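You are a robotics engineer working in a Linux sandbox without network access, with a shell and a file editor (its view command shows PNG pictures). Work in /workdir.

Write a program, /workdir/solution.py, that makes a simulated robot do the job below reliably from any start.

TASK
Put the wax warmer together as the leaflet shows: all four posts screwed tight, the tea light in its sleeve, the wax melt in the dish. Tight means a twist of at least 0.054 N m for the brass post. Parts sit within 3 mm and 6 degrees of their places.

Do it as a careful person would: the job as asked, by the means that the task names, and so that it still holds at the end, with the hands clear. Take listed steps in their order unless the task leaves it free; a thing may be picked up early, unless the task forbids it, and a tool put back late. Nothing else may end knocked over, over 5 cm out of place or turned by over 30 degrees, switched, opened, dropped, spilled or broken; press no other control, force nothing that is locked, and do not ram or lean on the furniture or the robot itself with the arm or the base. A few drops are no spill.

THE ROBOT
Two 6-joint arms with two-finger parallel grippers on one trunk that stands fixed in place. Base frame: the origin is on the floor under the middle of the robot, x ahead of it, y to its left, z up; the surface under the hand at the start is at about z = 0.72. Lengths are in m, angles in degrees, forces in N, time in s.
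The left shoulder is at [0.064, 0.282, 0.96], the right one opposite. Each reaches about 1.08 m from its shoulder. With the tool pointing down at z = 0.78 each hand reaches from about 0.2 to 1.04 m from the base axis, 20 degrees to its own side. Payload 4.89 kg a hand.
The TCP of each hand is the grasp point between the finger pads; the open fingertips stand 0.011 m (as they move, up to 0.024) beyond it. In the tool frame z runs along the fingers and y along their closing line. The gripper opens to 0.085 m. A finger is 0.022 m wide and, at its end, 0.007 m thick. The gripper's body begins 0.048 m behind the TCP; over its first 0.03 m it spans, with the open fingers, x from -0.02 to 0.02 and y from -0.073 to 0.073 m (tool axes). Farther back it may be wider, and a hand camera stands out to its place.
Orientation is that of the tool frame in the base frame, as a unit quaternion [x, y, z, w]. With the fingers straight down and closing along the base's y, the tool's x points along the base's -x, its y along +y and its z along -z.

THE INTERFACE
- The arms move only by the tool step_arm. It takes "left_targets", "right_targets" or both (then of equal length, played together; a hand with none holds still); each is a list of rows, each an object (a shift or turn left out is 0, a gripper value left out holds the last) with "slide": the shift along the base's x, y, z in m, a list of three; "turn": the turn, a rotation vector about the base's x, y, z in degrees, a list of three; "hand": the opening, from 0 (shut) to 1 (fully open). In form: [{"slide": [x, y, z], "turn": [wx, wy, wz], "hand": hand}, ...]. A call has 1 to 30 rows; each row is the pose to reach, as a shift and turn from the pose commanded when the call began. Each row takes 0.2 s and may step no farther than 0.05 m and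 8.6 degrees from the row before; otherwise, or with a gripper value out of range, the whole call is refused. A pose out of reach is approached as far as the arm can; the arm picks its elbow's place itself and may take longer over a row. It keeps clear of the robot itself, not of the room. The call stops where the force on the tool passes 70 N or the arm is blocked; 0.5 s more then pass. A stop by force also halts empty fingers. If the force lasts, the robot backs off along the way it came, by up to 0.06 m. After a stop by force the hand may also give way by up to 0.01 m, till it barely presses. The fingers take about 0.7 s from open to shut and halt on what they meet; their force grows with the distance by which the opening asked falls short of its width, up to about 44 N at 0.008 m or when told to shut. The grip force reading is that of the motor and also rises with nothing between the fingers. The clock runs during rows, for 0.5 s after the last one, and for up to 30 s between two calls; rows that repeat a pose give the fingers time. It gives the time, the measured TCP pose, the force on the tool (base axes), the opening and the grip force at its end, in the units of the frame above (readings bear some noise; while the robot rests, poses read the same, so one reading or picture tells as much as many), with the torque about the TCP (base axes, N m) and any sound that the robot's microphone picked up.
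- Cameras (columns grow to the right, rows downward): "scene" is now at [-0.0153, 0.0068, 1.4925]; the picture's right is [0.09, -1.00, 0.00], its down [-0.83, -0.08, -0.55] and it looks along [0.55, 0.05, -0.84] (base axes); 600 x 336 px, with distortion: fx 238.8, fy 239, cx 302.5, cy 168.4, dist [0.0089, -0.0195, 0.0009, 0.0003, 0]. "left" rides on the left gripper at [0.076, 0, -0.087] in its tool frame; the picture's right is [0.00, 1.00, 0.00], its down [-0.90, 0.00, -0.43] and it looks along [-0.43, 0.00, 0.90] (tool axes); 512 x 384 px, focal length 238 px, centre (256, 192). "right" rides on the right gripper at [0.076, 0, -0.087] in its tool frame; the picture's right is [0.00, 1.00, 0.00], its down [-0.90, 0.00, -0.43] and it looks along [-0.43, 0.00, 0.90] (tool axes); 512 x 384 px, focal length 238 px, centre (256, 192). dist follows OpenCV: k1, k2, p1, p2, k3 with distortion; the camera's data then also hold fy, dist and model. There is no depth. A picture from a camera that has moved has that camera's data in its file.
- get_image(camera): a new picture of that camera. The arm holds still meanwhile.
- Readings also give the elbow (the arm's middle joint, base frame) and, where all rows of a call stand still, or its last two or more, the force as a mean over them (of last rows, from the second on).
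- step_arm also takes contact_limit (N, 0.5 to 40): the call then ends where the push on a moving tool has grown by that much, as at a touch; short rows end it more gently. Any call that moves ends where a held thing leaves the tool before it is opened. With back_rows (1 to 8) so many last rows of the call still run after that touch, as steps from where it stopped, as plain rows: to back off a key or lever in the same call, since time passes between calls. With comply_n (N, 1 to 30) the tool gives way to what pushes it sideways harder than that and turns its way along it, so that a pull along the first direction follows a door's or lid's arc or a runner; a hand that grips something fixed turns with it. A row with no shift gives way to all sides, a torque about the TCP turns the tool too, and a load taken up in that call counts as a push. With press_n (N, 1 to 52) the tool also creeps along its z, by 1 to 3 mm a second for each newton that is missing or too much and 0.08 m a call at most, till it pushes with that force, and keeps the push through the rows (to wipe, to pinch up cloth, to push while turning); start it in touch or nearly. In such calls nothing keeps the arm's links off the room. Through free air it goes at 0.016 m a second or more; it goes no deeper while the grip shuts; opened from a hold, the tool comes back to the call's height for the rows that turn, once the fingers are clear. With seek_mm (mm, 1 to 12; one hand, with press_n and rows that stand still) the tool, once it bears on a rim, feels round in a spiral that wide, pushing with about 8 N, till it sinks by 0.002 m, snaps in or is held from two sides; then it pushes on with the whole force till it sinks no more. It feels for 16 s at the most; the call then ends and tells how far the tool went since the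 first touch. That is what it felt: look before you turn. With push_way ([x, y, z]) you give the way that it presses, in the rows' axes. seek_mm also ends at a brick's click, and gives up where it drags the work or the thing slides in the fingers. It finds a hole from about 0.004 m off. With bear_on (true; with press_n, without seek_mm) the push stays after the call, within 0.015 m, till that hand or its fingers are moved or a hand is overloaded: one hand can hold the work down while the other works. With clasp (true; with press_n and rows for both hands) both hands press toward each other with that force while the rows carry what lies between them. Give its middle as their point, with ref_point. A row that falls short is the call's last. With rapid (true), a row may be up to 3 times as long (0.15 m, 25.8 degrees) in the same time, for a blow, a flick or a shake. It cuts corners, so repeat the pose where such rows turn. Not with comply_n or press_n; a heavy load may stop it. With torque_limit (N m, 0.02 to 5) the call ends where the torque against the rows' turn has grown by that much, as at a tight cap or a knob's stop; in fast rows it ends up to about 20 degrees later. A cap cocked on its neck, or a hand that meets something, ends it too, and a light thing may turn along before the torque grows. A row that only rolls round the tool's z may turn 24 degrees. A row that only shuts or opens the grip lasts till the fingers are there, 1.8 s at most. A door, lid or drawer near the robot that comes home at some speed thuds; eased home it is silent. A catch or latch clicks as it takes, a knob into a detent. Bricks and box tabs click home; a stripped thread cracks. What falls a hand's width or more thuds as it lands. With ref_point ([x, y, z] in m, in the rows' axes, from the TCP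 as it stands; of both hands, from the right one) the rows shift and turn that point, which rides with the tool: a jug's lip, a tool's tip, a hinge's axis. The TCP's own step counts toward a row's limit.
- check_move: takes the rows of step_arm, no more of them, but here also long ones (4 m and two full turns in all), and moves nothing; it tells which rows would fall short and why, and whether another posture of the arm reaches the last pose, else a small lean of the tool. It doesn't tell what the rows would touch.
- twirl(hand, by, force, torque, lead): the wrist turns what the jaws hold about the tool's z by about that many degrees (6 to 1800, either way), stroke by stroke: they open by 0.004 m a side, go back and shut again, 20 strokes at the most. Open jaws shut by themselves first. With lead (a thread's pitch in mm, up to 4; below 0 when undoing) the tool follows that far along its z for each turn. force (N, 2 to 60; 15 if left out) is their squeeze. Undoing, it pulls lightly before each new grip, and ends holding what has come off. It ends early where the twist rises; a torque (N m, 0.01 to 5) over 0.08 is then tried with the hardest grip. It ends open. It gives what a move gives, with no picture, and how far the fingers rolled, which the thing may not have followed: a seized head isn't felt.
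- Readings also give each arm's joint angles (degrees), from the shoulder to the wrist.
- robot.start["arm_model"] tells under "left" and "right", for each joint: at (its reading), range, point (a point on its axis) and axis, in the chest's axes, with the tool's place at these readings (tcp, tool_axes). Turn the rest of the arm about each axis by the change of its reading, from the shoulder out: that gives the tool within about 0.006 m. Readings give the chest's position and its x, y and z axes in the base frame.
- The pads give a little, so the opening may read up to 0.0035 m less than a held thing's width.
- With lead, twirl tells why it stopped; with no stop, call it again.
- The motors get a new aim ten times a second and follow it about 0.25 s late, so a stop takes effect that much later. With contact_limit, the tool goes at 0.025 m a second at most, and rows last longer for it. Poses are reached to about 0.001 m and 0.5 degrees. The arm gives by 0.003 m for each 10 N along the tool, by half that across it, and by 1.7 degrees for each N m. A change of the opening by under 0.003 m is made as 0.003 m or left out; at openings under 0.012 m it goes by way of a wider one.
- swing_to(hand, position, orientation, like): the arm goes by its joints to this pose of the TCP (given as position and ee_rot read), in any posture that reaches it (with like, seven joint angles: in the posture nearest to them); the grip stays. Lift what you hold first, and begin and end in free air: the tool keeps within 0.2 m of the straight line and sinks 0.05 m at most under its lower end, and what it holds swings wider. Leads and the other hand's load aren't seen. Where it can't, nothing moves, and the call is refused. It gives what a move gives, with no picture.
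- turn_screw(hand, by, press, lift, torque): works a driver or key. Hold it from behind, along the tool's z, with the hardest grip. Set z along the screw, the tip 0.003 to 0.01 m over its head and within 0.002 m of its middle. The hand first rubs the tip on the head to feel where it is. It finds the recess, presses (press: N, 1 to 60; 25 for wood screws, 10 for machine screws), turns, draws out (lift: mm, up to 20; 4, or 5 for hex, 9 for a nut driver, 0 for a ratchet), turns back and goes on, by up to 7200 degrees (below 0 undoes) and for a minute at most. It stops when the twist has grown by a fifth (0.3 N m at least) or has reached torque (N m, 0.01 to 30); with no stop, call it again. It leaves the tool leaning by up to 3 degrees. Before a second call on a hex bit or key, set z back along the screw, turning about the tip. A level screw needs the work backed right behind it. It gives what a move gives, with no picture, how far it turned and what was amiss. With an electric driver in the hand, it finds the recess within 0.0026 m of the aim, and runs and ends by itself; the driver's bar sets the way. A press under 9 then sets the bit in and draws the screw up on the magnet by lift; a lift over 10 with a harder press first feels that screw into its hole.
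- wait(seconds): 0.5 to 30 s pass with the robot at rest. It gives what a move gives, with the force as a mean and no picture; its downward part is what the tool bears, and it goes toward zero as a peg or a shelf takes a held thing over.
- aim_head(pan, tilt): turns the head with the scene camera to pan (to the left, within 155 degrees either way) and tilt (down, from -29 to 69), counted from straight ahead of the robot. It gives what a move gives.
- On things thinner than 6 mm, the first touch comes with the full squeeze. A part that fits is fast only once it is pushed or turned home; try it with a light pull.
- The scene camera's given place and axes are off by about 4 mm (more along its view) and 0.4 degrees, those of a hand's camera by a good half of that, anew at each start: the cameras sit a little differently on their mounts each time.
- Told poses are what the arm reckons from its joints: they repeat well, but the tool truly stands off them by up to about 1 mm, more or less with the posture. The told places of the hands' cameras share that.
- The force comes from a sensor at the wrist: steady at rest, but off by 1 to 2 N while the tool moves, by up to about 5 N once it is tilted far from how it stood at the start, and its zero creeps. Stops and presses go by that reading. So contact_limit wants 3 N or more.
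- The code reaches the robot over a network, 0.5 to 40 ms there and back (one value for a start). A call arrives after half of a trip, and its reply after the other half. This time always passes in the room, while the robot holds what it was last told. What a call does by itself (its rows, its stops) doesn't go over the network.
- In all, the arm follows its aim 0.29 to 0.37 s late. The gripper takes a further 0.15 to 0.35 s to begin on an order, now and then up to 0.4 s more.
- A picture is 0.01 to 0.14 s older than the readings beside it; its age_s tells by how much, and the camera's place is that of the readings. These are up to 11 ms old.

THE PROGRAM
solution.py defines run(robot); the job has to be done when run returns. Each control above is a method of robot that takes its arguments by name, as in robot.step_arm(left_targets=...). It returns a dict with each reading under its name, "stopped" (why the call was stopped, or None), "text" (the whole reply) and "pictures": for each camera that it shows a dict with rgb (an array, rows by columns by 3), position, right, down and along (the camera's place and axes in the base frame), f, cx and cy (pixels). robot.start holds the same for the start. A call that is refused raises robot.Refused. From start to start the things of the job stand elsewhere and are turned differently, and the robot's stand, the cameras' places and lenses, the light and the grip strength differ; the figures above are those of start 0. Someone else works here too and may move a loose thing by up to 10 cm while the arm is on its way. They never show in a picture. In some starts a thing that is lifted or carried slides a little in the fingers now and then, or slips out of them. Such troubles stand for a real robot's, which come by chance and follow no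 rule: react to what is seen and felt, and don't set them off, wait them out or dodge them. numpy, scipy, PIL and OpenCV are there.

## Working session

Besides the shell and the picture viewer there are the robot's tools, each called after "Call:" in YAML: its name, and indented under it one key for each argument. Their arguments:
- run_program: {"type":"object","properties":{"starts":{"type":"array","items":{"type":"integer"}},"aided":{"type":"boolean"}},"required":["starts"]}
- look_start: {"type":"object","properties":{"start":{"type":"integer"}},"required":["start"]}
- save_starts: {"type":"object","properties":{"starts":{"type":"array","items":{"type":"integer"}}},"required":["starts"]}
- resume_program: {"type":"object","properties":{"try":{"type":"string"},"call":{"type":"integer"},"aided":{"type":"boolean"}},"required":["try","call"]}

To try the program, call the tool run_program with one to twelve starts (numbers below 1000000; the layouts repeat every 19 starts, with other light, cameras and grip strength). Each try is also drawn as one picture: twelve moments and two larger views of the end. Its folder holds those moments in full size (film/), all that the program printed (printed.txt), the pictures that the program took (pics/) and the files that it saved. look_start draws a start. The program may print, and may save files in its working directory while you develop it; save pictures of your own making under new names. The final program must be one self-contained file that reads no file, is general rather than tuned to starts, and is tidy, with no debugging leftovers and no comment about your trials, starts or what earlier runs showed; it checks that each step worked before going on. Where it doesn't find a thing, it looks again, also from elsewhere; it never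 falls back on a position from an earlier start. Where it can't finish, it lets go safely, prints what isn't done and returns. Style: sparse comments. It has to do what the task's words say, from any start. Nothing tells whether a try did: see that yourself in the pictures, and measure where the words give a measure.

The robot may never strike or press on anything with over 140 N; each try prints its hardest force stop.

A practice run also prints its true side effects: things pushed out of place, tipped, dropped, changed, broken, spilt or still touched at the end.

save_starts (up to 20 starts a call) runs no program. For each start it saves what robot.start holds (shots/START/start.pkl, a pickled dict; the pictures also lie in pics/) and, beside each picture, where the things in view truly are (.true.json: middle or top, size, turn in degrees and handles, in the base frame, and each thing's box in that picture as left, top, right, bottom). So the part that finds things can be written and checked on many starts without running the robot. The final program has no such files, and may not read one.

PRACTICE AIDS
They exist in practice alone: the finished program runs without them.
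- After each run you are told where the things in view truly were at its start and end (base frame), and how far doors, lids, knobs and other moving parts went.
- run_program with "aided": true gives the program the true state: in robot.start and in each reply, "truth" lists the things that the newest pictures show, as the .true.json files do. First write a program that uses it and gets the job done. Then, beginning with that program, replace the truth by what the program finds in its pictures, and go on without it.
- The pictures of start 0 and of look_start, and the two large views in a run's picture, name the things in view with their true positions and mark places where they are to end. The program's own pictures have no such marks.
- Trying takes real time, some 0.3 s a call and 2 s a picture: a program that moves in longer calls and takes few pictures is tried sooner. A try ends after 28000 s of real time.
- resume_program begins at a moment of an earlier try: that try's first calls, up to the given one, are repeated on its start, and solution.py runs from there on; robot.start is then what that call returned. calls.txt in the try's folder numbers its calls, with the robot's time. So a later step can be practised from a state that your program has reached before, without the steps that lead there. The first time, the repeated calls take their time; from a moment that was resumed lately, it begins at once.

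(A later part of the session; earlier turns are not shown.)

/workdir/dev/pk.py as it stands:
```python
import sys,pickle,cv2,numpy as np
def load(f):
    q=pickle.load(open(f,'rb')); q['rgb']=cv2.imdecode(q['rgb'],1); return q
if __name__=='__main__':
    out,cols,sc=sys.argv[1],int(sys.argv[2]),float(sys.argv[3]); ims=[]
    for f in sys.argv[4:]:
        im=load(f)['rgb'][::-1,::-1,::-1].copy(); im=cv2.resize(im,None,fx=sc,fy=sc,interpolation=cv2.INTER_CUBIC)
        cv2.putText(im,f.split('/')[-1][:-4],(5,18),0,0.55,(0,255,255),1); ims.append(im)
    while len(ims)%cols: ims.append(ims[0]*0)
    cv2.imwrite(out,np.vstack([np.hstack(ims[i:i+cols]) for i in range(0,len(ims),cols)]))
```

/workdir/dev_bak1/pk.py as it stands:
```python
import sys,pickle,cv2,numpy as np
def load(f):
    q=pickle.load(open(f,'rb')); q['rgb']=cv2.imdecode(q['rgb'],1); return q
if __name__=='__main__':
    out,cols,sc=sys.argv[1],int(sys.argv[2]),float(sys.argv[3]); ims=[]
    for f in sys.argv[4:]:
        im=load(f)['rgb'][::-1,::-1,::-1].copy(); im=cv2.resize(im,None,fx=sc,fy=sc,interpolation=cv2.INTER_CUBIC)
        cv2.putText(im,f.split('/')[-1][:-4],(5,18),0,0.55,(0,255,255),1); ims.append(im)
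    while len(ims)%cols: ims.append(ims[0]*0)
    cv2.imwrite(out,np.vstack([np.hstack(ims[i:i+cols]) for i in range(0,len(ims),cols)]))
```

```bash
cd /workdir; python3 dev/ev.py runs/021_*; ls runs | tail -30; nproc
```

```text
== runs/021_start31

  56 DROP post 0.05 {None} {None} {3 s0.22 z757 t47/0 e30.0} {None} <146 the post is not to be seen.> {None} {3 s0.28 z823 t80/0 e62.5} {None} {2 s0.31 z771 t31/0 e41.4} {2 s0.42 z750 t57/0 e99.3} <234 there is no room for the hand.> {None} {3 s0.27 z752 t19/0 e74.3} {None} {None} <324 the post is not to be seen.> {None} {None} {3 s0.28 z744 t19/4 e18.4} {None} <413 the post is not to be seen.> {None} {3 s0.25 z763 t49/0 e28.2} {None} {None} <494 the post is not to be seen.> {None} {3 s0.36 z747 t10/4 e23.1} <575 the fingers did not close on the post.> {None} {None} {2 s0.31 z764 t37/0 e33.2} {2 s0.36 z750 t57/0 e100.0} <649 there is no room for the hand.> {None} {None} {3 s0.26 z827 t131/0 e44.6} {2 s0.59 z841 t112/0 e159.2} <729 the post is not to be seen.> {None} {None} {2 s0.28 z767 t32/0 e37.1} {2 s0.43 z818 t85/0 e157.5} <802 the post is not to be seen.> <802 Gave up (too many tries). Not done: 4 of the posts, tea ligh>
== runs/021_start32
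 ~-3 P095 P095 ~-3 P092
  402 DROP post 0.09 {3 s0.28 z750 t7/0 e293.7} {None} {2 s0.50 z820 t111/0 e355.0} {2 s0.36 z807 t124/0 e325.7} <477 the post is not to be seen.> {3 s0.32 z750 t6/0 e294.2} {None} {2 s0.65 z830 t92/90 e260.5} {2 s0.37 z807 t124/0 e319.9} <552 the post is not to be seen.> {3 s0.30 z750 t9/0 e292.7} {None} {2 s0.63 z829 t91/90 e260.1} {2 s0.33 z765 t53/0 e336.1} <628 the post is not to be seen.> {3 s0.31 z750 t6/90 e307.2} {None} {2 s0.65 z830 t92/90 e260.5} {2 s0.43 z829 t112/0 e336.7} <699 the post is not to be seen.> {3 s0.33 z752 t39/0 e271.7} {2 s0.44 z808 t70/90 e335.9} <731 there is no room for the hand.> {3 s0.35 z750 t6/90 e307.0} {None} {2 s0.67 z824 t86/90 e264.7} {2 s0.42 z827 t94/0 e363.3} <804 the post is not to be seen.> {3 s0.34 z743 t6/90 e306.5} {None} {2 s0.43 z805 t107/0 e328.6} {2 s0.32 z758 t50/0 e328.4} <877 the post is not to be seen.> {3 s0.31 z756 t35/0 e266.5} {2 s0.46 z806 t71/0 e361.8} <910 there is no room for the hand.> {3 s0.34 z753 t39/0 e269.8} {2 s0.50 z811 t73/0 e359.0} <943 there is no room for the hand.> <943 Gave up (too many tries). Not done: 1 of the posts, tea ligh>
== runs/021_start33
 <52 the post has left the fingers.> {3 s0.29 z746 t4/4 e22.5} {None} {None} {None} <141 the post is not to be seen.> {3 s0.30 z745 t4/4 e21.7} {None} {None} {None} <236 the post is not to be seen.> {3 s0.26 z745 t5/4 e21.6} {None} {None} {None} <321 the post is not to be seen.> {3 s0.24 z746 t16/4 e21.5} {None} {None} {None} <407 the post is not to be seen.> {3 s0.29 z744 t4/4 e21.0} {None} {None} {None} <501 the post is not to be seen.> {3 s0.25 z746 t5/4 e22.3} {None} {None} {None} <585 the post is not to be seen.> {3 s0.23 z745 t3/4 e21.5} {None} {None} {None} <669 the post is not to be seen.> {3 s0.27 z746 t4/4 e22.8} {None}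 {None} {None} <753 the post is not to be seen.> {3 s0.23 z744 t5/4 e21.0} {None} {None} {None} <830 the post is not to be seen.> <830 Gave up (too many tries). Not done: 4 of the posts, tea ligh>
== runs/021_start34
 P105 P095
  298 DROP post 0.13 {3 s0.55 z724 t90/90 e1.5} {3 s0.46 z724 t90/90 e1.1} P087 ~-4 P095
  607 DROP tea light 0.01 {3 s0.75 z720 t2/0 e0.3} ~0 {3 s0.90 z739 t0/0 e0.6} OK:tea,0.6
  728 DROP sleeve 0.13 {3 s0.27 z760 t108/90 e5.7} {2 s0.30 z719 t0/90 e218.2} {3 s0.30 z747 t107/90 e6.5} {2 s0.26 z714 t22/90 e212.5} <828 the sleeve is not to be seen.> {3 s0.23 z719 t0/90 e4.8} {2 s0.29 z746 t109/90 e234.3} {3 s0.22 z749 t110/90 e8.7} {2 s0.26 z748 t11/90 e192.9} <929 the sleeve is not to be seen.> {3 s0.24 z759 t108/90 e5.4} {2 s0.25 z747 t22/90 e191.9} {3 s0.24 z724 t10/90 e1.3} {2 s0.45 z746 t90/90 e232.8} <1035 the sleeve is not to be seen.> {3 s0.25 z758 t109/90 e5.2} {2 s0.23 z739 t0/90 e199.1} {3 s0.26 z719 t0/90 e4.9} {2 s0.42 z746 t90/90 e231.8} <1143 the sleeve is not to be seen.> {3 s0.25 z726 t13/90 e1.9} {2 s0.21 z753 t22/90 e191.3} {3 s0.28 z719 t0/90 e5.0} {2 s0.25 z711 t22/90 e214.7} <1241 the sleeve is not to be seen.> {3 s0.26 z760 t109/90 e5.7} {2 s0.25 z759 t10/90 e185.6} {3 s0.27 z719 t0/90 e4.9} {2 s0.26 z742 t22/90 e204.0} <1342 the sleeve is not to be seen.> {3 s0.24 z759 t107/90 e5.3} {2 s0.37 z736 t69/90 e207.5} <1408 there is no room for the hand.> {3 s0.23 z760 t108/90 e5.7} {2 s0.26 z747 t109/90 e233.1} {3 s0.24 z719 t0/90 e5.0} {2 s0.29 z748 t20/90 e197.6} <1508 the sleeve is not to be seen.> {3 s0.24 z760 t108/90 e5.9} {2 s0.31 z721 t22/90 e208.2} {3 s0.21 z749 t110/90 e8.7} {2 s0.31 z739 t90/90 e270.2} <1608 the sleeve is not to be seen.
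== runs/021_start35

  55 DROP post 0.53 {3 s0.64 z745 t105/103 e0.5} <83 there is no room for the hand.> {3 s0.64 z744 t107/103 e2.2} <107 there is no room for the hand.> {3 s0.60 z744 t106/103 e1.8} <131 there is no room for the hand.> {3 s0.66 z745 t104/103 e1.0} <155 there is no room for the hand.> {3 s0.66 z745 t104/103 e0.8} <178 there is no room for the hand.> {3 s0.62 z745 t106/103 e0.4} <202 there is no room for the hand.> {3 s0.66 z744 t104/103 e0.7} <226 there is no room for the hand.> {3 s0.70 z744 t104/103 e0.4} <250 there is no room for the hand.> {3 s0.57 z744 t106/103 e1.9} <274 there is no room for the hand.> <274 Gave up (too many tries). Not done: 4 of the posts, tea ligh>
== runs/021_start36

  52 DROP post 0.35 {3 s0.69 z719 t0/0 e0.5} P087 P100 P103 ~-3 P088 <570 the fingers did not close on the tea light.> {3 s0.76 z719 t2/0 e0.7} {3 s0.79 z719 t0/0 e0.9}
  636 DROP tea light 0.08 {3 s0.78 z719 t1/0 e0.6} {None} {3 s0.22 z746 t110/0 e206.4} {2 s0.26 z731 t18/0 e177.3} {None} <796 the tea light is not to be seen.> {3 s0.34 z752 t118/0 e0.8} {2 s0.28 z732 t15/0 e176.9} {None} {3 s0.22 z727 t22/0 e178.1} <884 the tea light is not to be seen.> {3 s0.49 z744 t31/0 e3.3} <922 STOP stopped in row 2 (right hand): the force on the tool passed its limit> <924 the fingers met something on their way round the tea light.> {3 s0.41 z747 t122/0 e4.3} <947 there is no room for the hand.> {None} {None} {3 s0.47 z719 t0/0 e200.1} DOWN ROOM {None} {None} {None} {3 s0.50 z719 t0/0 e308.4} DOWN ROOM {None} {None} {3 s0.49 z722 t16/0 e258.7} DOWN ROOM <1268 Gave up (too many tries). Not done: tea light, sleeve, top r>
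== runs/021_start37
 P092 P098
  291 DROP post 0.08 {3 s0.68 z725 t90/90 e1.0} {2 s0.60 z725 t90/90 e1.1} <328 there is no room for the hand.> {3 s0.72 z725 t90/90 e0.9} {2 s0.65 z725 t90/90 e0.5} <364 there is no room for the hand.> {3 s0.73 z724 t90/90 e1.5} {2 s0.63 z725 t90/90 e1.1} <401 there is no room for the hand.> {3 s0.68 z725 t90/90 e0.9} {2 s0.66 z725 t90/90 e1.0} <437 there is no room for the hand.> {3 s0.72 z725 t90/90 e1.0} {2 s0.61 z725 t90/90 e1.0} <472 there is no room for the hand.> {3 s0.71 z725 t90/90 e0.7} {2 s0.60 z725 t90/90 e0.8} <507 there is no room for the hand.> {3 s0.72 z725 t90/90 e0.7} {2 s0.63 z725 t90/90 e1.3} <542 there is no room for the hand.> {3 s0.71 z725 t90/90 e0.9} {2 s0.66 z725 t90/90 e1.1} <577 there is no room for the hand.> {3 s0.73 z724 t90/90 e1.1} {2 s0.60 z725 t90/90 e1.3} <612 there is no room for the hand.> <612 Gave up (too many tries). Not done: 2 of the posts, tea ligh>
== runs/021_start38
 ~-4 P092 P103 P092 P087
  561 DROP tea light 0.22 <561 heard: thud> {3 s0.74 z719 t0/0 e0.4} {3 s0.90 z739 t0/0 e0.5} OK:tea,0.8 {3 s0.19 z714 t27/0 e29.7} {2 s0.38 z746 t90/0 e321.1} <762 there is no room for the hand.> {3 s0.19 z714 t29/0 e30.6} {2 s0.33 z746 t90/0 e379.5} {2 s0.38 z735 t69/0 e316.9} <837 there is no room for the hand.> {3 s0.19 z714 t22/0 e29.8} {2 s0.34 z753 t89/0 e363.2} {2 s0.21 z729 t21/0 e334.1} {2 s0.39 z739 t90/0 e321.6} {2 s0.37 z755 t90/0 e380.7} <933 there is no room for the hand.> {None} {2 s0.42 z746 t90/0 e351.0} {2 s0.34 z732 t69/0 e319.0} {2 s0.40 z753 t90/0 e328.9} {2 s0.39 z755 t90/0 e382.5} <1030 there is no room for the hand.> {3 s0.25 z744 t70/0 e21.9} {2 s0.41 z746 t90/0 e385.1} {2 s0.35 z736 t70/0 e316.1} {2 s0.36 z735 t80/0 e328.1} {2 s0.44 z746 t90/0 e402.3} <1127 there is no room for the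 hand.> {None} {2 s0.33 z719 t0/0 e324.3} {2 s0.34 z733 t68/0 e317.9} {2 s0.38 z746 t82/0 e331.0} {2 s0.46 z746 t90/0 e400.7} <1223 there is no room for the hand.> {None} {2 s0.30 z719 t0/0 e325.3} {2 s0.32 z737 t70/0 e315.3} {2 s0.47 z746 t90/0 e331.4} {2 s0.56 z746 t90/0 e413.6} <1319 there is no room for the hand.> {None} {2 s0.25 z719 t28/0 e330.7} {2 s0.35 z736 t69/0 e316.1} {2 s0.42 z738 t90/0 e320.2} {2 s0.34 z752 t89/0 e369.5} <1413 the sleeve is not to be seen.> {None} {2 s0.38 z746 t90/0 e380.8} {2 s0.31 z736 t70/0 e316.5} {2 s0.43 z746 t90/0 e331.3} {2 s0.42 z746 t90/0 e412.1} <1511 there is no room for the hand.> <1511 Gave up (too many
015_start19
015_start20
015_start21
015_start22
015_start23
015_start24
015_start25
015_start26
015_start27
015_start28
015_start29
015_start30
017_start24
018_start24
019_start20
019_start3
019_start46
019_start7
020_start22
020_start24
020_start30
020_start7
021_start31
021_start32
021_start33
021_start34
021_start35
021_start36
021_start37
021_start38
2
```

```bash
cd /workdir; sed -n '/FORCED DROP tea/,$p' runs/021_start38/log.txt | head -60 | cut -c1-220; grep -l "left the fingers" runs/015*/log.txt runs/01[79]*/log.txt runs/020*/log.txt 2>/dev/null
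```

```text
 561.8 FORCED DROP tea light share 0.22 [505.9 205.  833.3]
 561.8 SOUND heard: thud
 565.8 close (0.0, 26.1) 
 565.8 PRINT Trouble: the tea light has left the fingers. call 298
 573.5 pic 20 fit_part_locate call 304
 573.5 survey wax melt 0.81 [ 0.8  1.1 -0.7] ; dish 0.68 [ 1.4  0.4 -0.7] ; top ring 0.91 [ 0.9  0.3 -0.2] ; sleeve 0.31 [-0.9  2.2 -0.6]  
 582.5 pic 21 inspect_close_views call 307
 586.4 pic 22 inspect_close_views call 309
 590.3 pic 23 inspect_close_views call 311
 590.3 make_out 3 views tea light s0.74 [504.1 205.4 719.8] tilt 0.0 err [ 0.1  0.4 -0.2] true tilt 0 cpu 6
 590.3 best room 0.038 tool [ -0.   0. -10.] heading 7 
 590.3 plan_grasp tea light at [ 0.   0.  29.5] pitch 0 w 0.060 room 0.038 
 590.3 make_room False 
 590.3 best room 0.038 tool [ -0.   0. -10.] heading 7 
 590.3 plan_grasp tea light at [ 0.   0.  29.5] pitch 0 w 0.060 room 0.038 
 599.3 pic 24 pick_sight_again call 313
 599.3 sight_again tea light s0.74 [504.1 205.4 719.8] tilt 0.0 err [ 0.1  0.4 -0.2] true tilt 0 
 606.9 touch (False, array([0.3, 0. , 0. ]), [0.1, 0.7, -0.1], 0.0605) 
 612.6 close (0.0377, 33.7) 
 614.4 pick tea light 
 614.4 best room 0.001 tool [  0.   0. -10.] heading 28 
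 617.6 pic 25 place_sight_warmer call 325
 617.6    truth moved tea light [0.504, 0.205, 0.728] [0.449, 0.103, 0.855] -89.0 -68.0 tilt 0
 617.6 sight base s0.64 [436.2  95.7 719. ] tilt 0.0 err [ 0.2 -0.3 -1. ] true tilt 0 yaw 0 
 627.5 touch (False, array([ 0.5, -0.6, -0.3]), [0.3, 0.3, 0.7], 0.0377) 
 634.5 touch (True, array([0.6, 0.3, 5.9]), [0.6, 0.5, 0.8], 0.0377) 
 638.5 place None 
 640.4 pic 26 fit_part_locate call 338
 640.4    truth moved tea light [0.449, 0.103, 0.855] [0.436, 0.096, 0.748] -68.0 -69.0 tilt 0
 640.4 survey wax melt 0.86 [ 1.3  0.8 -0.7] ; dish 0.71 [ 1.4 -0.6 -0.7] ; top ring 0.89 [ 1.  -0.3 -0.2] ; sleeve 0.31 [-0.3  1.  -0.7]  
 649.5 pic 27 inspect_close_views call 341
 653.4 pic 28 inspect_close_views call 343
 657.3 pic 29 inspect_close_views call 345
 657.3 make_out 3 views tea light s0.90 [436.5  96.  739.8] tilt 0.0 err [ 0.5  0.  -0.2] true tilt 0 
 657.3 PRINT The tea light is in its place, 0.8 mm off. call 345
 663.6 pic 30 fit_part_locate call 347
 663.6 survey wax melt 0.82 [ 0.4  1.1 -0.6] ; dish 0.68 [ 1.1  0.2 -0.7] ; top ring 0.89 [ 0.7  0.2 -0.2] ; sleeve 0.32 [-0.4  1.5 -0.7]  
 663.6 make_room False 
 663.6 best room 0.026 tool [  0.   0. -10.] heading 55 
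 663.6 plan_grasp sleeve at [ 0.   0.  43.6] pitch 0 w 0.076 room 0.026 
 667.7 pic 31 pick_sight_again call 349
 667.7 sight sleeve s0.83 [428.2 340.4 719.5] tilt 0.0 err [ 0.2  0.4 -0.5] true tilt 0 
 667.7 sight_again sleeve s0.83 [428.2 340.4 719.5] tilt 0.0 err [ 0.2  0.4 -0.5] true tilt 0 
 675.3 touch (False, array([ 0.3,  0.5, -0.3]), [0.3, 0.1, 0.3], 0.0763) 
 680.8 close (0.054, 32.8) 
 682.6 pick sleeve 
 682.6 best room 0.002 tool [  0.  -0. -10.] heading 27 
 686.8 pic 32 place_sight_warmer call 361
 686.8    truth moved amber glass sleeve [0.428, 0.34, 0.743] [0.455, 0.105, 0.87] 150.0 123.0 tilt 0
 686.8 sight base s0.67 [436.2  95.6 719.2] tilt 0.0 err [ 0.2 -0.4 -0.8] true tilt 0 yaw 0 
 694.2 touch (False, array([0.2, 0.2, 0.5]), [-0.3, 0.4, -0.1], 0.054) 
 701.3 touch (True, array([0.3, 0. , 5.3]), [0.2, 0.2, 0.5], 0.054) 
 705.4 place None 
 707.2 pic 33 fit_part_locate call 372
 707.2    truth moved amber glass sleeve [0.455, 0.105, 0.87] [0.436, 0.096, 0.763] 123.0 123.0 tilt 0
 707.2 survey wax melt 0.81 [ 1.3  1.1 -0.7] ; dish 0.69 [ 1.5  0.1 -0.7] ; top ring 0.90 [ 1.2  0.1 -0.2]  
 716.4 pic 34 inspect_close_views call 375
 720.2 pic 35 inspect_close_views call 377
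 724.2 pic 36 inspect_close_views call 379
 724.2 make_out 3 views sleeve s0.19 [458.3  92.4 714.7] tilt 27.3 err [ 29.7   4.  -27.9] true tilt 0 cpu 7
runs/015_start19/log.txt
runs/020_start22/log.txt
runs/020_start24/log.txt
runs/020_start30/log.txt
runs/020_start7/log.txt
```

```bash
cd /workdir; python3 dev/pk.py /tmp/a.png 3 1.2 runs/021_start38/03[456]*.pkl runs/021_start38/02[789]*.pkl; grep -n -i -B3 -A3 "left the" runs/015*/log.txt runs/015*/printed.txt | cut -c1-200 | head -50
```

```text
runs/015_start19/log.txt-221- 637.3      fit s0.74 [590.1 265.4 719.1] brass post err [  0.1 -23.6] yaw -45
runs/015_start19/log.txt-222- 645.3 touch (False, array([-0.2, -0.2, -0.5]), [0.9, -0.8, -0.9], 0.0296)
runs/015_start19/log.txt-223- 650.5 close (0.012, 34.6)
runs/015_start19/log.txt:224: 652.3 PRINT post: the post has left the fingers
runs/015_start19/log.txt-225- 655.0 PRINT post: a post is lost
runs/015_start19/log.txt-226- 657.6 PRINT post: a post is lost
runs/015_start19/log.txt-227- 660.1 PRINT post: a post is lost
--
runs/015_start22/log.txt-19-  48.9 close (0.012, 43.1)
runs/015_start22/log.txt-20-  50.7 pick post
runs/015_start22/log.txt-21-  50.7 best room 0.096 tool [ 0.  5. -9.] heading 87
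runs/015_start22/log.txt:22:  50.7 STOP stopped in row 4 (right hand): the held thing left the tool; the commanded pose is now the measured one call 26
runs/015_start22/log.txt:23:  52.0 PRINT post: stopped in row 4 (right hand): the held thing left the tool; the commanded pose is now the measured one
runs/015_start22/log.txt-24-  54.7 PRINT post: a post is lost
runs/015_start22/log.txt-25-  57.2 PRINT post: a post is lost
runs/015_start22/log.txt-26-  59.6 PRINT post: a post is lost
--
runs/015_start30/log.txt-205- 426.5    turn 2 -3 False h 12 M 0.03 z 0.7982 [-0.9, 2.1, 4.9]
runs/015_start30/log.txt-206- 427.5    turn 2 -3 False h 9 M 0.05 z 0.7981 [1.1, 4.7, 4.5]
runs/015_start30/log.txt-207- 428.6    turn 2 -3 False h 6 M 0.08 z 0.7981 [-0.1, 6.1, 5.9]
runs/015_start30/log.txt:208: 428.6 STOP stopped in row 2 (right hand): the held thing left the tool; the commanded pose is now the measured one call 349
runs/015_start30/log.txt-209- 429.6    turn 2 -3 True h 3 M -0.01 z 0.7949 [1.2, 0.7, -0.1]
runs/015_start30/log.txt-210- 430.6    turn 2 -3 False h 0 M -0.02 z 0.7899 [0.5, 1.1, 0.6]
runs/015_start30/log.txt-211- 435.8 twist -0.014
--
runs/015_start19/printed.txt-1-post: the post does not go in
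runs/015_start19/printed.txt-2-post: the post does not go in
runs/015_start19/printed.txt:3:post: the post has left the fingers
runs/015_start19/printed.txt-4-post: a post is lost
runs/015_start19/printed.txt-5-post: a post is lost
runs/015_start19/printed.txt-6-post: a post is lost
--
runs/015_start22/printed.txt:1:post: stopped in row 4 (right hand): the held thing left the tool; the commanded pose is now the measured one
runs/015_start22/printed.txt-2-post: a post is lost
runs/015_start22/printed.txt-3-post: a post is lost
runs/015_start22/printed.txt-4-post: a post is lost
```

View /tmp/a.png

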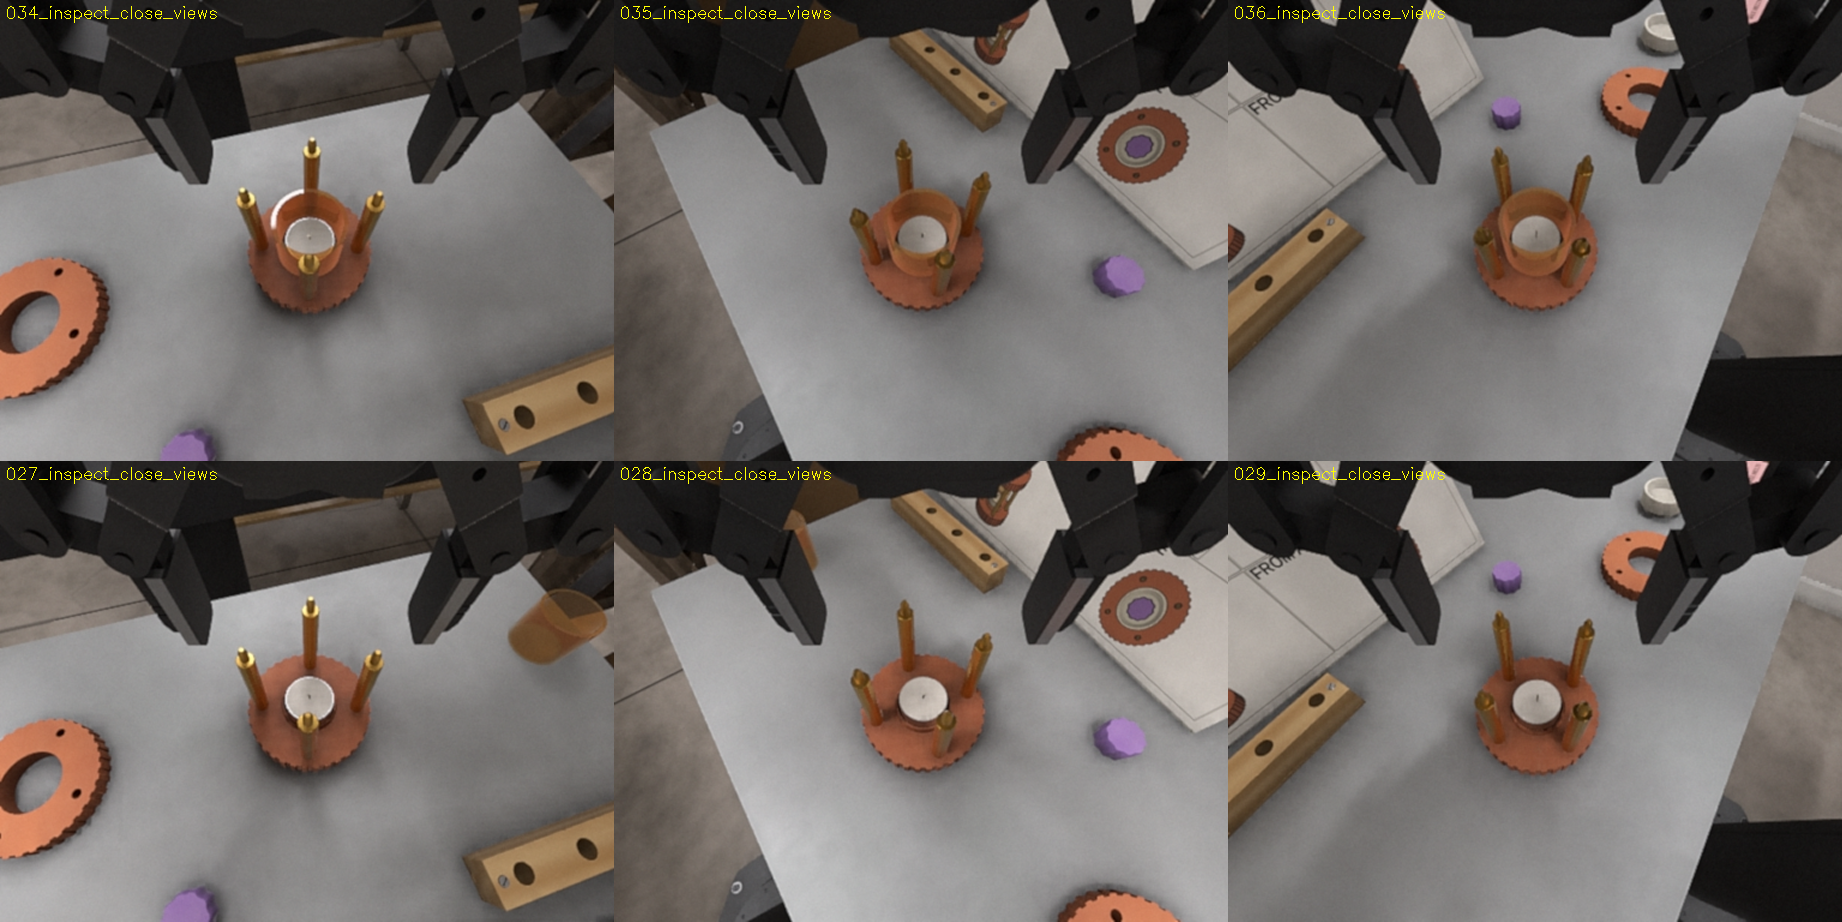

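```bash
cd /workdir; for r in 35 37 32 33 31; do grep -n -A9 -m1 -E "FORCED DROP post (0.0|share)|has left" runs/021_start$r/log.txt | grep pic | head -4 | awk '{print $4,$5}' | tr '\n' ' '; echo; done; grep -n "FORCED" runs/021_start37/log.txt runs/021_start32/log.txt; ls runs/021_start37 | head -30
```

```text
7 set_post_locate 8 inspect_close_views 9 inspect_close_views 10 inspect_close_views 
13 set_post_locate 14 inspect_close_views 15 inspect_close_views 16 inspect_close_views 
16 set_post_locate 17 inspect_close_views 18 inspect_close_views 19 inspect_close_views 
7 set_post_locate 8 inspect_close_views 9 inspect_close_views 10 inspect_close_views 
7 set_post_locate 8 inspect_close_views 9 inspect_close_views 10 inspect_close_views 
runs/021_start37/log.txt:87: 291.3 FORCED DROP post share 0.08 [579.5 323.7 768.4]
runs/021_start32/log.txt:112: 402.3 FORCED DROP post share 0.09 [679.4 313.7 768. ]
000_find_rack.pkl
001_calibrate.pkl
002_calibrate.pkl
003_calibrate.pkl
004_calibrate.pkl
005_calibrate.pkl
006_pick_sight_again.pkl
007_place_sight_warmer.pkl
008_tighten_sight_warmer.pkl
009_pick_sight_again.pkl
010_place_sight_warmer.pkl
011_tighten_sight_warmer.pkl
012_pick_sight_again.pkl
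013_set_post_locate.pkl
014_inspect_close_views.pkl
015_inspect_close_views.pkl
016_inspect_close_views.pkl
017_inspect_close_views.pkl
018_inspect_close_views.pkl
019_set_post_locate.pkl
020_inspect_close_views.pkl
021_inspect_close_views.pkl
022_inspect_close_views.pkl
023_inspect_close_views.pkl
024_inspect_close_views.pkl
025_set_post_locate.pkl
026_inspect_close_views.pkl
027_inspect_close_views.pkl
028_inspect_close_views.pkl
029_inspect_close_views.pkl
```

```bash
cd /workdir; python3 dev/pk.py /tmp/a.png 4 0.95 runs/021_start35/00[789]*.pkl runs/021_start35/010*.pkl runs/021_start37/01[3456]*.pkl runs/021_start33/00[789]*.pkl runs/021_start33/010*.pkl runs/021_start32/016*.pkl runs/021_start32/02[012]*.pkl
```

```text
(no output)
```

View /tmp/a.png

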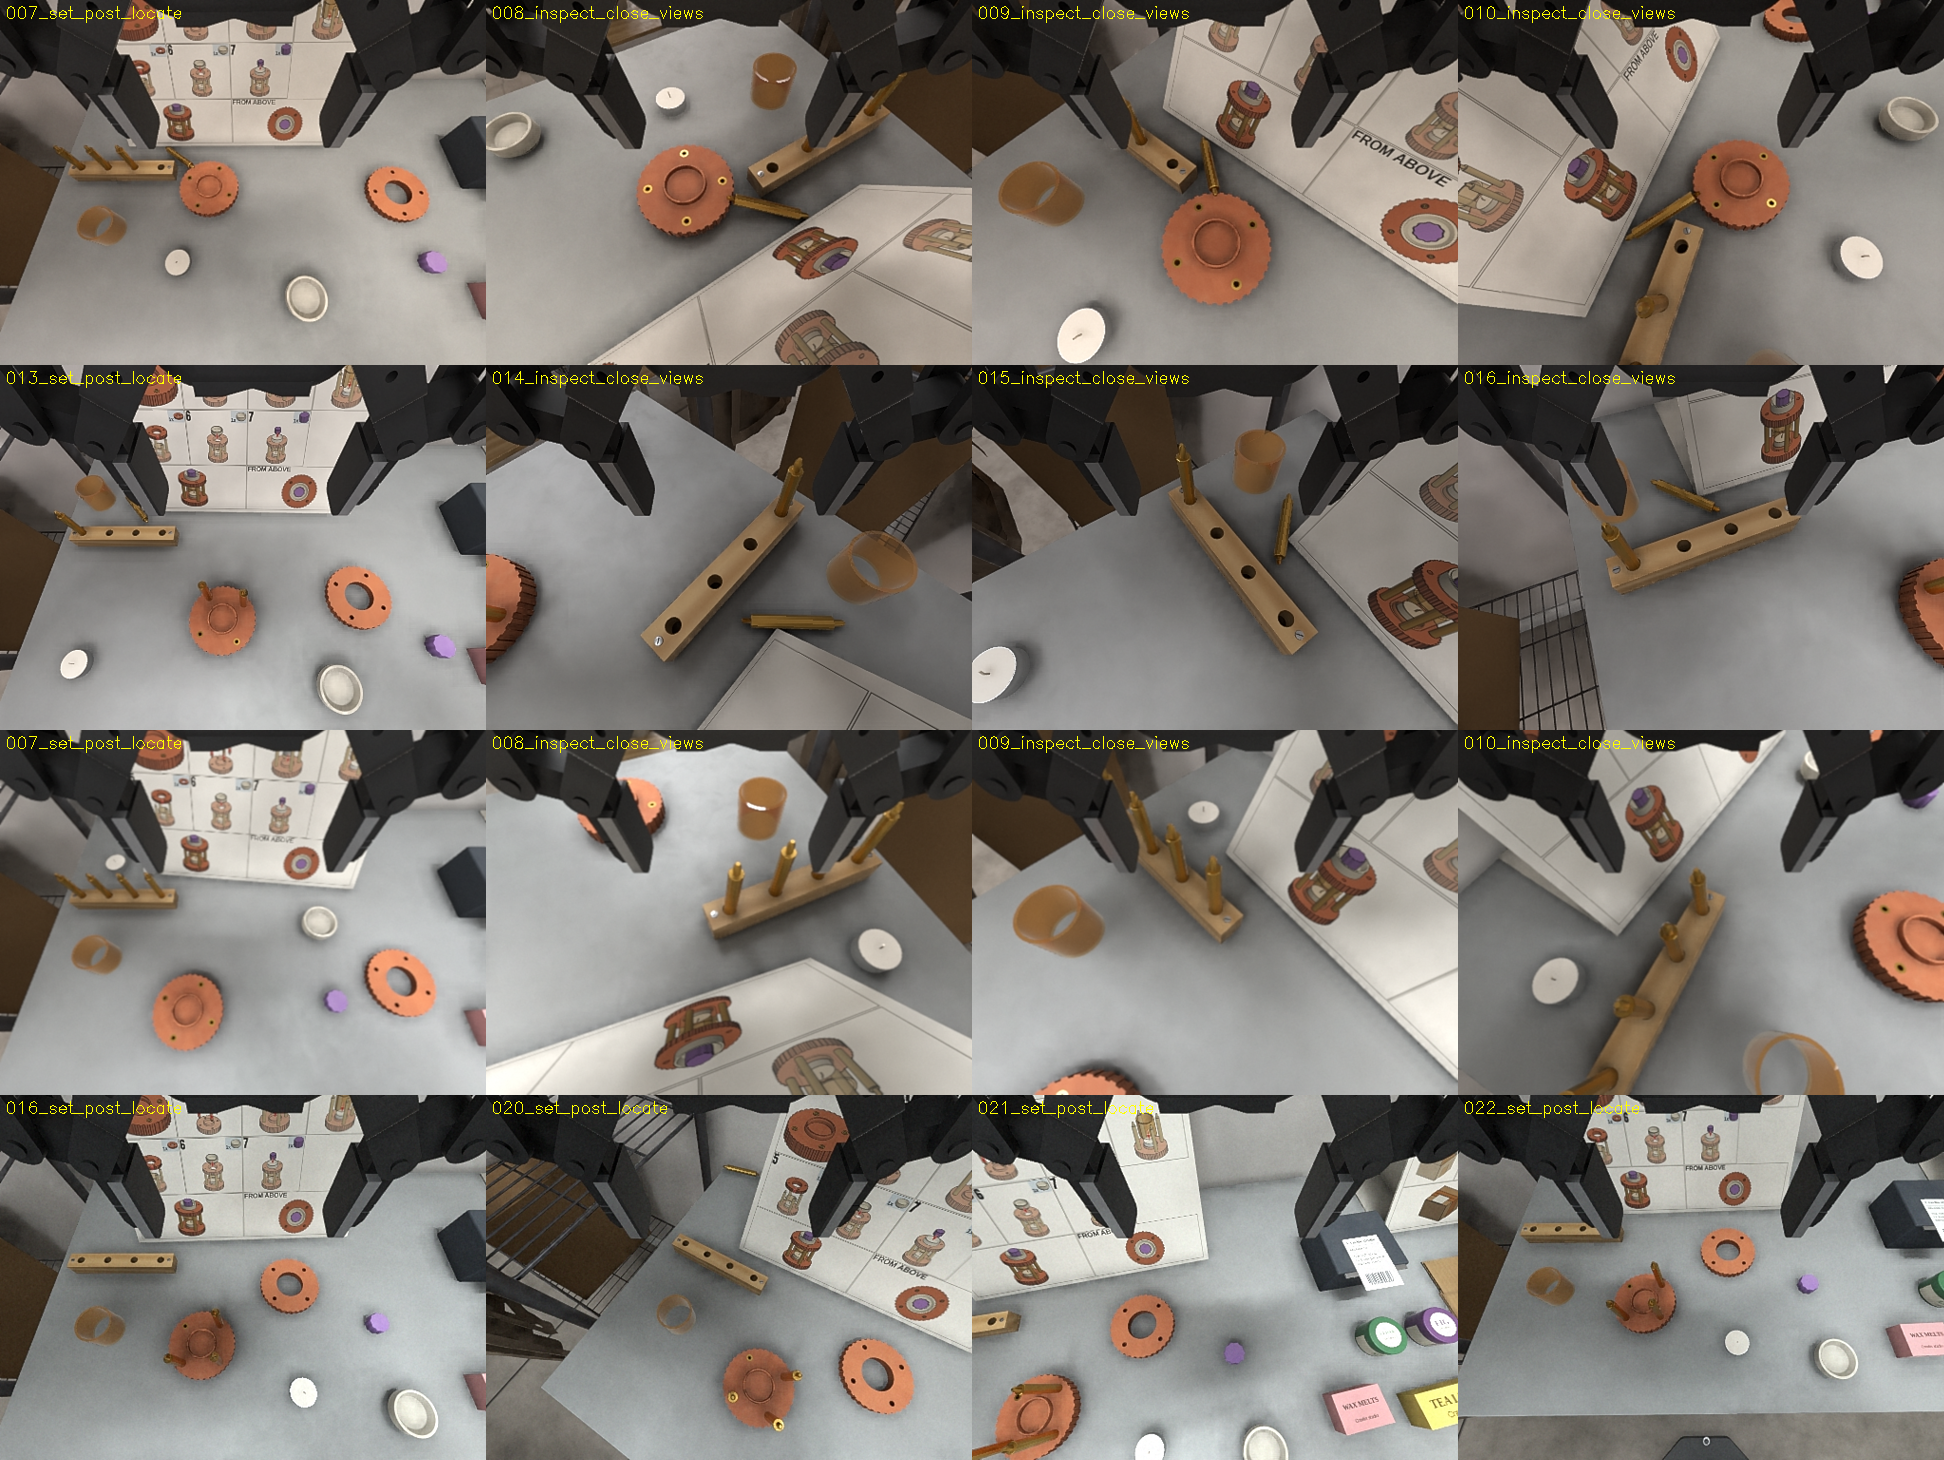

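```bash
cd /workdir; sed -n '/570.*PRINT/,$p' runs/021_start36/log.txt | grep -v survey | head -75 | cut -c1-180; grep -B12 "570.*PRINT" runs/021_start36/log.txt | cut -c1-200
```

```text
 570.8 PRINT Trouble: the fingers did not close on the tea light. call 307
 578.6 pic 25 fit_part_locate call 312
 578.6    truth moved tea light [0.407, 0.29, 0.728] [0.403, 0.365, 0.728] -151.0 -154.0 tilt 0
 587.5 pic 26 inspect_close_views call 315
 591.4 pic 27 inspect_close_views call 317
 595.3 pic 28 inspect_close_views call 319
 595.3 make_out 3 views tea light s0.76 [402.  365.2 719.5] tilt 2.5 err [-0.7  0.  -0.5] true tilt 0 
 606.7 pic 29 inspect_close_views call 322
 610.6 pic 30 inspect_close_views call 324
 613.6 pic 31 inspect_close_views call 326
 613.6 make_out 3 views tea light s0.79 [402.7 364.9 719.1] tilt 0.0 err [-0.3 -0.1 -0.9] true tilt 0 
 613.6 best room 0.041 tool [ -0.  -0. -10.] heading 20 
 613.6 plan_grasp tea light at [ 0.   0.  29.5] pitch 0 w 0.060 room 0.041 
 613.6 make_room False 
 613.6 best room 0.041 tool [ -0.  -0. -10.] heading 20 
 613.6 plan_grasp tea light at [ 0.   0.  29.5] pitch 0 w 0.060 room 0.041 
 620.3 pic 32 pick_sight_again call 328
 620.3 sight_again tea light s0.79 [402.7 364.9 719.1] tilt 0.0 err [-0.3 -0.1 -0.9] true tilt 0 
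 628.0 touch (False, array([ 0.5,  0.1, -0. ]), [0.0, -0.3, 0.5], 0.06) 
 633.7 close (0.0376, 43.4) 
 635.6 pick tea light 
 636.8 FORCED DROP tea light share 0.08 [402.2 364.9 787.8]
 640.9 close (0.0, 36.1) 
 640.9 PRINT Trouble: the tea light has left the fingers. call 342
 649.3 pic 33 fit_part_locate call 348
 658.4 pic 34 inspect_close_views call 351
 662.2 pic 35 inspect_close_views call 353
 665.3 pic 36 inspect_close_views call 355
 665.3 make_out 3 views tea light s0.78 [402.1 364.8 719.4] tilt 1.9 err [ 0.4 -0.1 -0.6] true tilt 0 
 665.3 best room 0.040 tool [ -0.  -0. -10.] heading 10 
 665.3 plan_grasp tea light at [ 0.   0.  29.5] pitch 0 w 0.060 room 0.040 
 665.3 make_room False 
 665.3 best room 0.040 tool [ -0.  -0. -10.] heading 10 
 665.3 plan_grasp tea light at [ 0.   0.  29.5] pitch 0 w 0.060 room 0.040 
 671.9 pic 37 pick_sight_again call 357
 671.9 sight_again tea light s0.78 [402.1 364.8 719.4] tilt 1.9 err [ 0.4 -0.1 -0.6] true tilt 0 
 679.5 touch (False, array([-0.4,  0.3,  0.7]), [1.2, -0.5, 0.7], 0.0604) 
 685.2 close (0.0376, 43.6) 
 687.0 pick tea light 
 687.0 best room 0.001 tool [  0.   0. -10.] heading -6 
 691.7 pic 38 place_sight_warmer call 369
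 691.7    truth moved tea light [0.402, 0.365, 0.728] [0.53, 0.116, 0.856] -147.0 -163.0 tilt 2
 691.7 sight base s0.69 [514.5 117.3 718.9] tilt 0.0 err [-0.5 -0.7 -1.1] true tilt 0 yaw 0 
 701.5 touch (False, array([-0. , -0.4,  0.1]), [0.9, -0.4, 0.5], 0.0376) 
 708.8 touch (True, array([0.7, 0.5, 6.1]), [0.1, 0.2, 1.0], 0.0376) 
 712.8 place None 
 714.6 pic 39 fit_part_locate call 382
 714.6    truth moved tea light [0.53, 0.116, 0.856] [0.515, 0.118, 0.748] -163.0 -163.0 tilt 0
 722.7 pic 40 inspect_close_views call 384
 726.5 pic 41 inspect_close_views call 386
 730.4 pic 42 inspect_close_views call 388
 730.4 make_out 3 views None 
 737.3 pic 43 fit_part_locate call 390
 743.1 pic 44 fit_part_locate call 392
 748.1 pic 45 fit_part_locate call 394
 753.7 pic 46 fit_part_locate call 396
 759.3 pic 47 inspect_close_views call 398
 763.0 pic 48 inspect_close_views call 400
 767.5 pic 49 inspect_close_views call 402
 767.5 make_out 3 views tea light s0.22 [646.3 -91.6 746.8] tilt 110.6 err [ 138.1 -206.4   -4. ] true tilt 0 
 775.2 pic 50 inspect_close_views call 404
 778.7 pic 51 inspect_close_views call 406
 778.7 make_out 2 views tea light s0.26 [663.9 293.8 731.8] tilt 18.0 err [146.9 177.3  -8.6] true tilt 0 
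 788.8 pic 52 inspect_close_views call 409
 792.7 pic 53 inspect_close_views call 411
 796.6 pic 54 inspect_close_views call 413
 796.6 make_out 3 views None 
 796.6 PRINT Trouble: the tea light is not to be seen. call 413
 808.0 pic 55 fit_part_locate call 418
 816.2 pic 56 inspect_close_views call 420
 820.0 pic 57 inspect_close_views call 422
 824.0 pic 58 inspect_close_views call 424
 824.0 make_out 3 views tea light s0.34 [509.4 121.2 752.4] tilt 118.0 err [ 0.2 -0.8  0.6] true tilt 0 
 831.4 pic 59 fit_part_locate call 426
 837.3 pic 60 fit_part_locate call 428
 548.8    turn 2 -3 False h 50 M 0.13 z 0.8045 [-0.9, -1.0, 6.8]
 548.8 PRINT Post 4 is tight: 0.088 N m. call 292
 554.1 pic 23 fit_part_locate call 296
 554.1 survey wax melt 0.86 [-0.3 -0.8 -1.1] ; dish 0.65 [ 0.4 -0.5 -1.1] ; top ring 0.94 [ 0.5 -0.8 -0.7] ; sleeve 0.39 [ 1.2  0.1 -1.1] ; tea light 0.62 [-0.1 -0.1 -1.1]  
 554.1 make_room False 
 554.1 best room 0.041 tool [  0.  -0. -10.] heading 30 
 554.1 plan_grasp tea light at [ 0.   0.  29.5] pitch 0 w 0.060 room 0.041 
 557.7 pic 24 pick_sight_again call 298
 557.7 sight tea light s0.72 [406.8 289.9 718.8] tilt 0.0 err [-0.2 -0.1 -1.2] true tilt 0 
 557.7 sight_again tea light s0.72 [406.8 289.9 718.8] tilt 0.0 err [-0.2 -0.1 -1.2] true tilt 0 
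 565.5 touch (False, array([-0.1,  0.4, -0.8]), [0.3, -0.4, 0.4], 0.06) 
 570.8 close (0.0, 35.1) 
 570.8 PRINT Trouble: the fingers did not close on the tea light. call 307
```

```bash
cd /workdir; grep make_out runs/021_start38/log.txt | awk '$0 !~ /None/' | cut -c1-100 | sed -n 4,16p;  grep make_out runs/021_start32/log.txt | awk '$0 !~ /None/' | cut -c1-100 | sed -n 1,8p; grep find_rack runs/021_start3[28]/log.txt | grep array | cut -c1-200; python3 dev/pk.py /tmp/a.png 4 0.95 $(ls runs/021_start34/*.pkl | sed -n 33,36p) runs/021_start36/04[012]*.pkl runs/021_start38/037*
```

```text
 762.9 make_out 2 views sleeve s0.38 [396.2 398.4 746.4] tilt 90.0 err [-26.3 321.1 -16.6] true tilt
 790.5 make_out 3 views sleeve s0.19 [458.3  97.7 714.4] tilt 29.4 err [ 30.6   9.3 -28.6] true tilt
 829.7 make_out 2 views sleeve s0.33 [368.8 476.3 746.4] tilt 90.0 err [-44.3 379.5 -16.6] true tilt
 837.8 make_out 2 views sleeve s0.38 [568.1 391.4 735. ] tilt 69.7 err [129.6 316.9 -20. ] true tilt
 866.2 make_out 3 views sleeve s0.19 [458.3  98.8 714.3] tilt 22.2 err [ 29.8   7.1 -27.4] true tilt
 905.1 make_out 2 views sleeve s0.34 [367.4 458.7 753. ] tilt 89.0 err [-45.6 363.2  -9.6] true tilt
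 913.1 make_out 2 views sleeve s0.21 [560.2 437.8 729.9] tilt 21.2 err [127.5 334.1 -11.6] true tilt
 924.5 make_out 2 views sleeve s0.39 [395.3 414.3 739.6] tilt 90.0 err [-17.9 321.6 -23.4] true tilt
 933.2 make_out 2 views sleeve s0.37 [371.7 478.9 755.4] tilt 90.2 err [-41.4 380.7  -7.7] true tilt
1000.5 make_out 2 views sleeve s0.42 [368.4 449.2 746.4] tilt 90.0 err [-44.7 351.  -16.6] true tilt
1010.4 make_out 2 views sleeve s0.34 [570.  393.7 732.1] tilt 69.5 err [130.2 319.  -22.9] true tilt
1022.0 make_out 2 views sleeve s0.40 [394.5 421.8 753.1] tilt 90.0 err [-18.7 328.9  -9.9] true tilt
1030.5 make_out 2 views sleeve s0.39 [371.7 480.6 755.5] tilt 90.2 err [-41.4 382.5  -7.6] true tilt
 425.5 make_out 3 views post s0.28 [624.5 425.2 750.2] tilt 7.0 err [112.9 293.7  17.3] true tilt 0 
 468.6 make_out 2 views post s0.50 [569.5 454.9 820.4] tilt 111.9 err [ 32.5 355.   25.5] true tilt 
 477.3 make_out 2 views post s0.36 [585.  427.7 807.8] tilt 124.4 err [ 54.2 325.7   4.1] true tilt 
 497.2 make_out 3 views post s0.32 [625.2 425.9 750.4] tilt 6.7 err [113.4 294.2  17.6] true tilt 0 
 543.1 make_out 2 views post s0.65 [631.4 482.5 830.1] tilt 92.9 err [-260.5  136.1  101.8] true til
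 552.3 make_out 2 views post s0.37 [579.5 422.1 807.6] tilt 124.3 err [ 48.  319.9   3.9] true tilt 
 572.3 make_out 3 views post s0.30 [637.3 424.6 750.5] tilt 9.4 err [116.2 292.7  17.4] true tilt 0 
 618.7 make_out 2 views post s0.63 [631.5 485.  829. ] tilt 91.2 err [-260.1  135.2  102. ] true til
runs/021_start32/log.txt:   6.4 find_rack (array([691.3, 266. , 720. ]), 0.8, array([751.4,  44.3, 720. ]), 1, 0.44) 
runs/021_start38/log.txt:   5.3 find_rack (array([590. , 261.8, 719.9]), 0.7, array([629.7, 148.7, 719.9]), -4, 0.46) 
```

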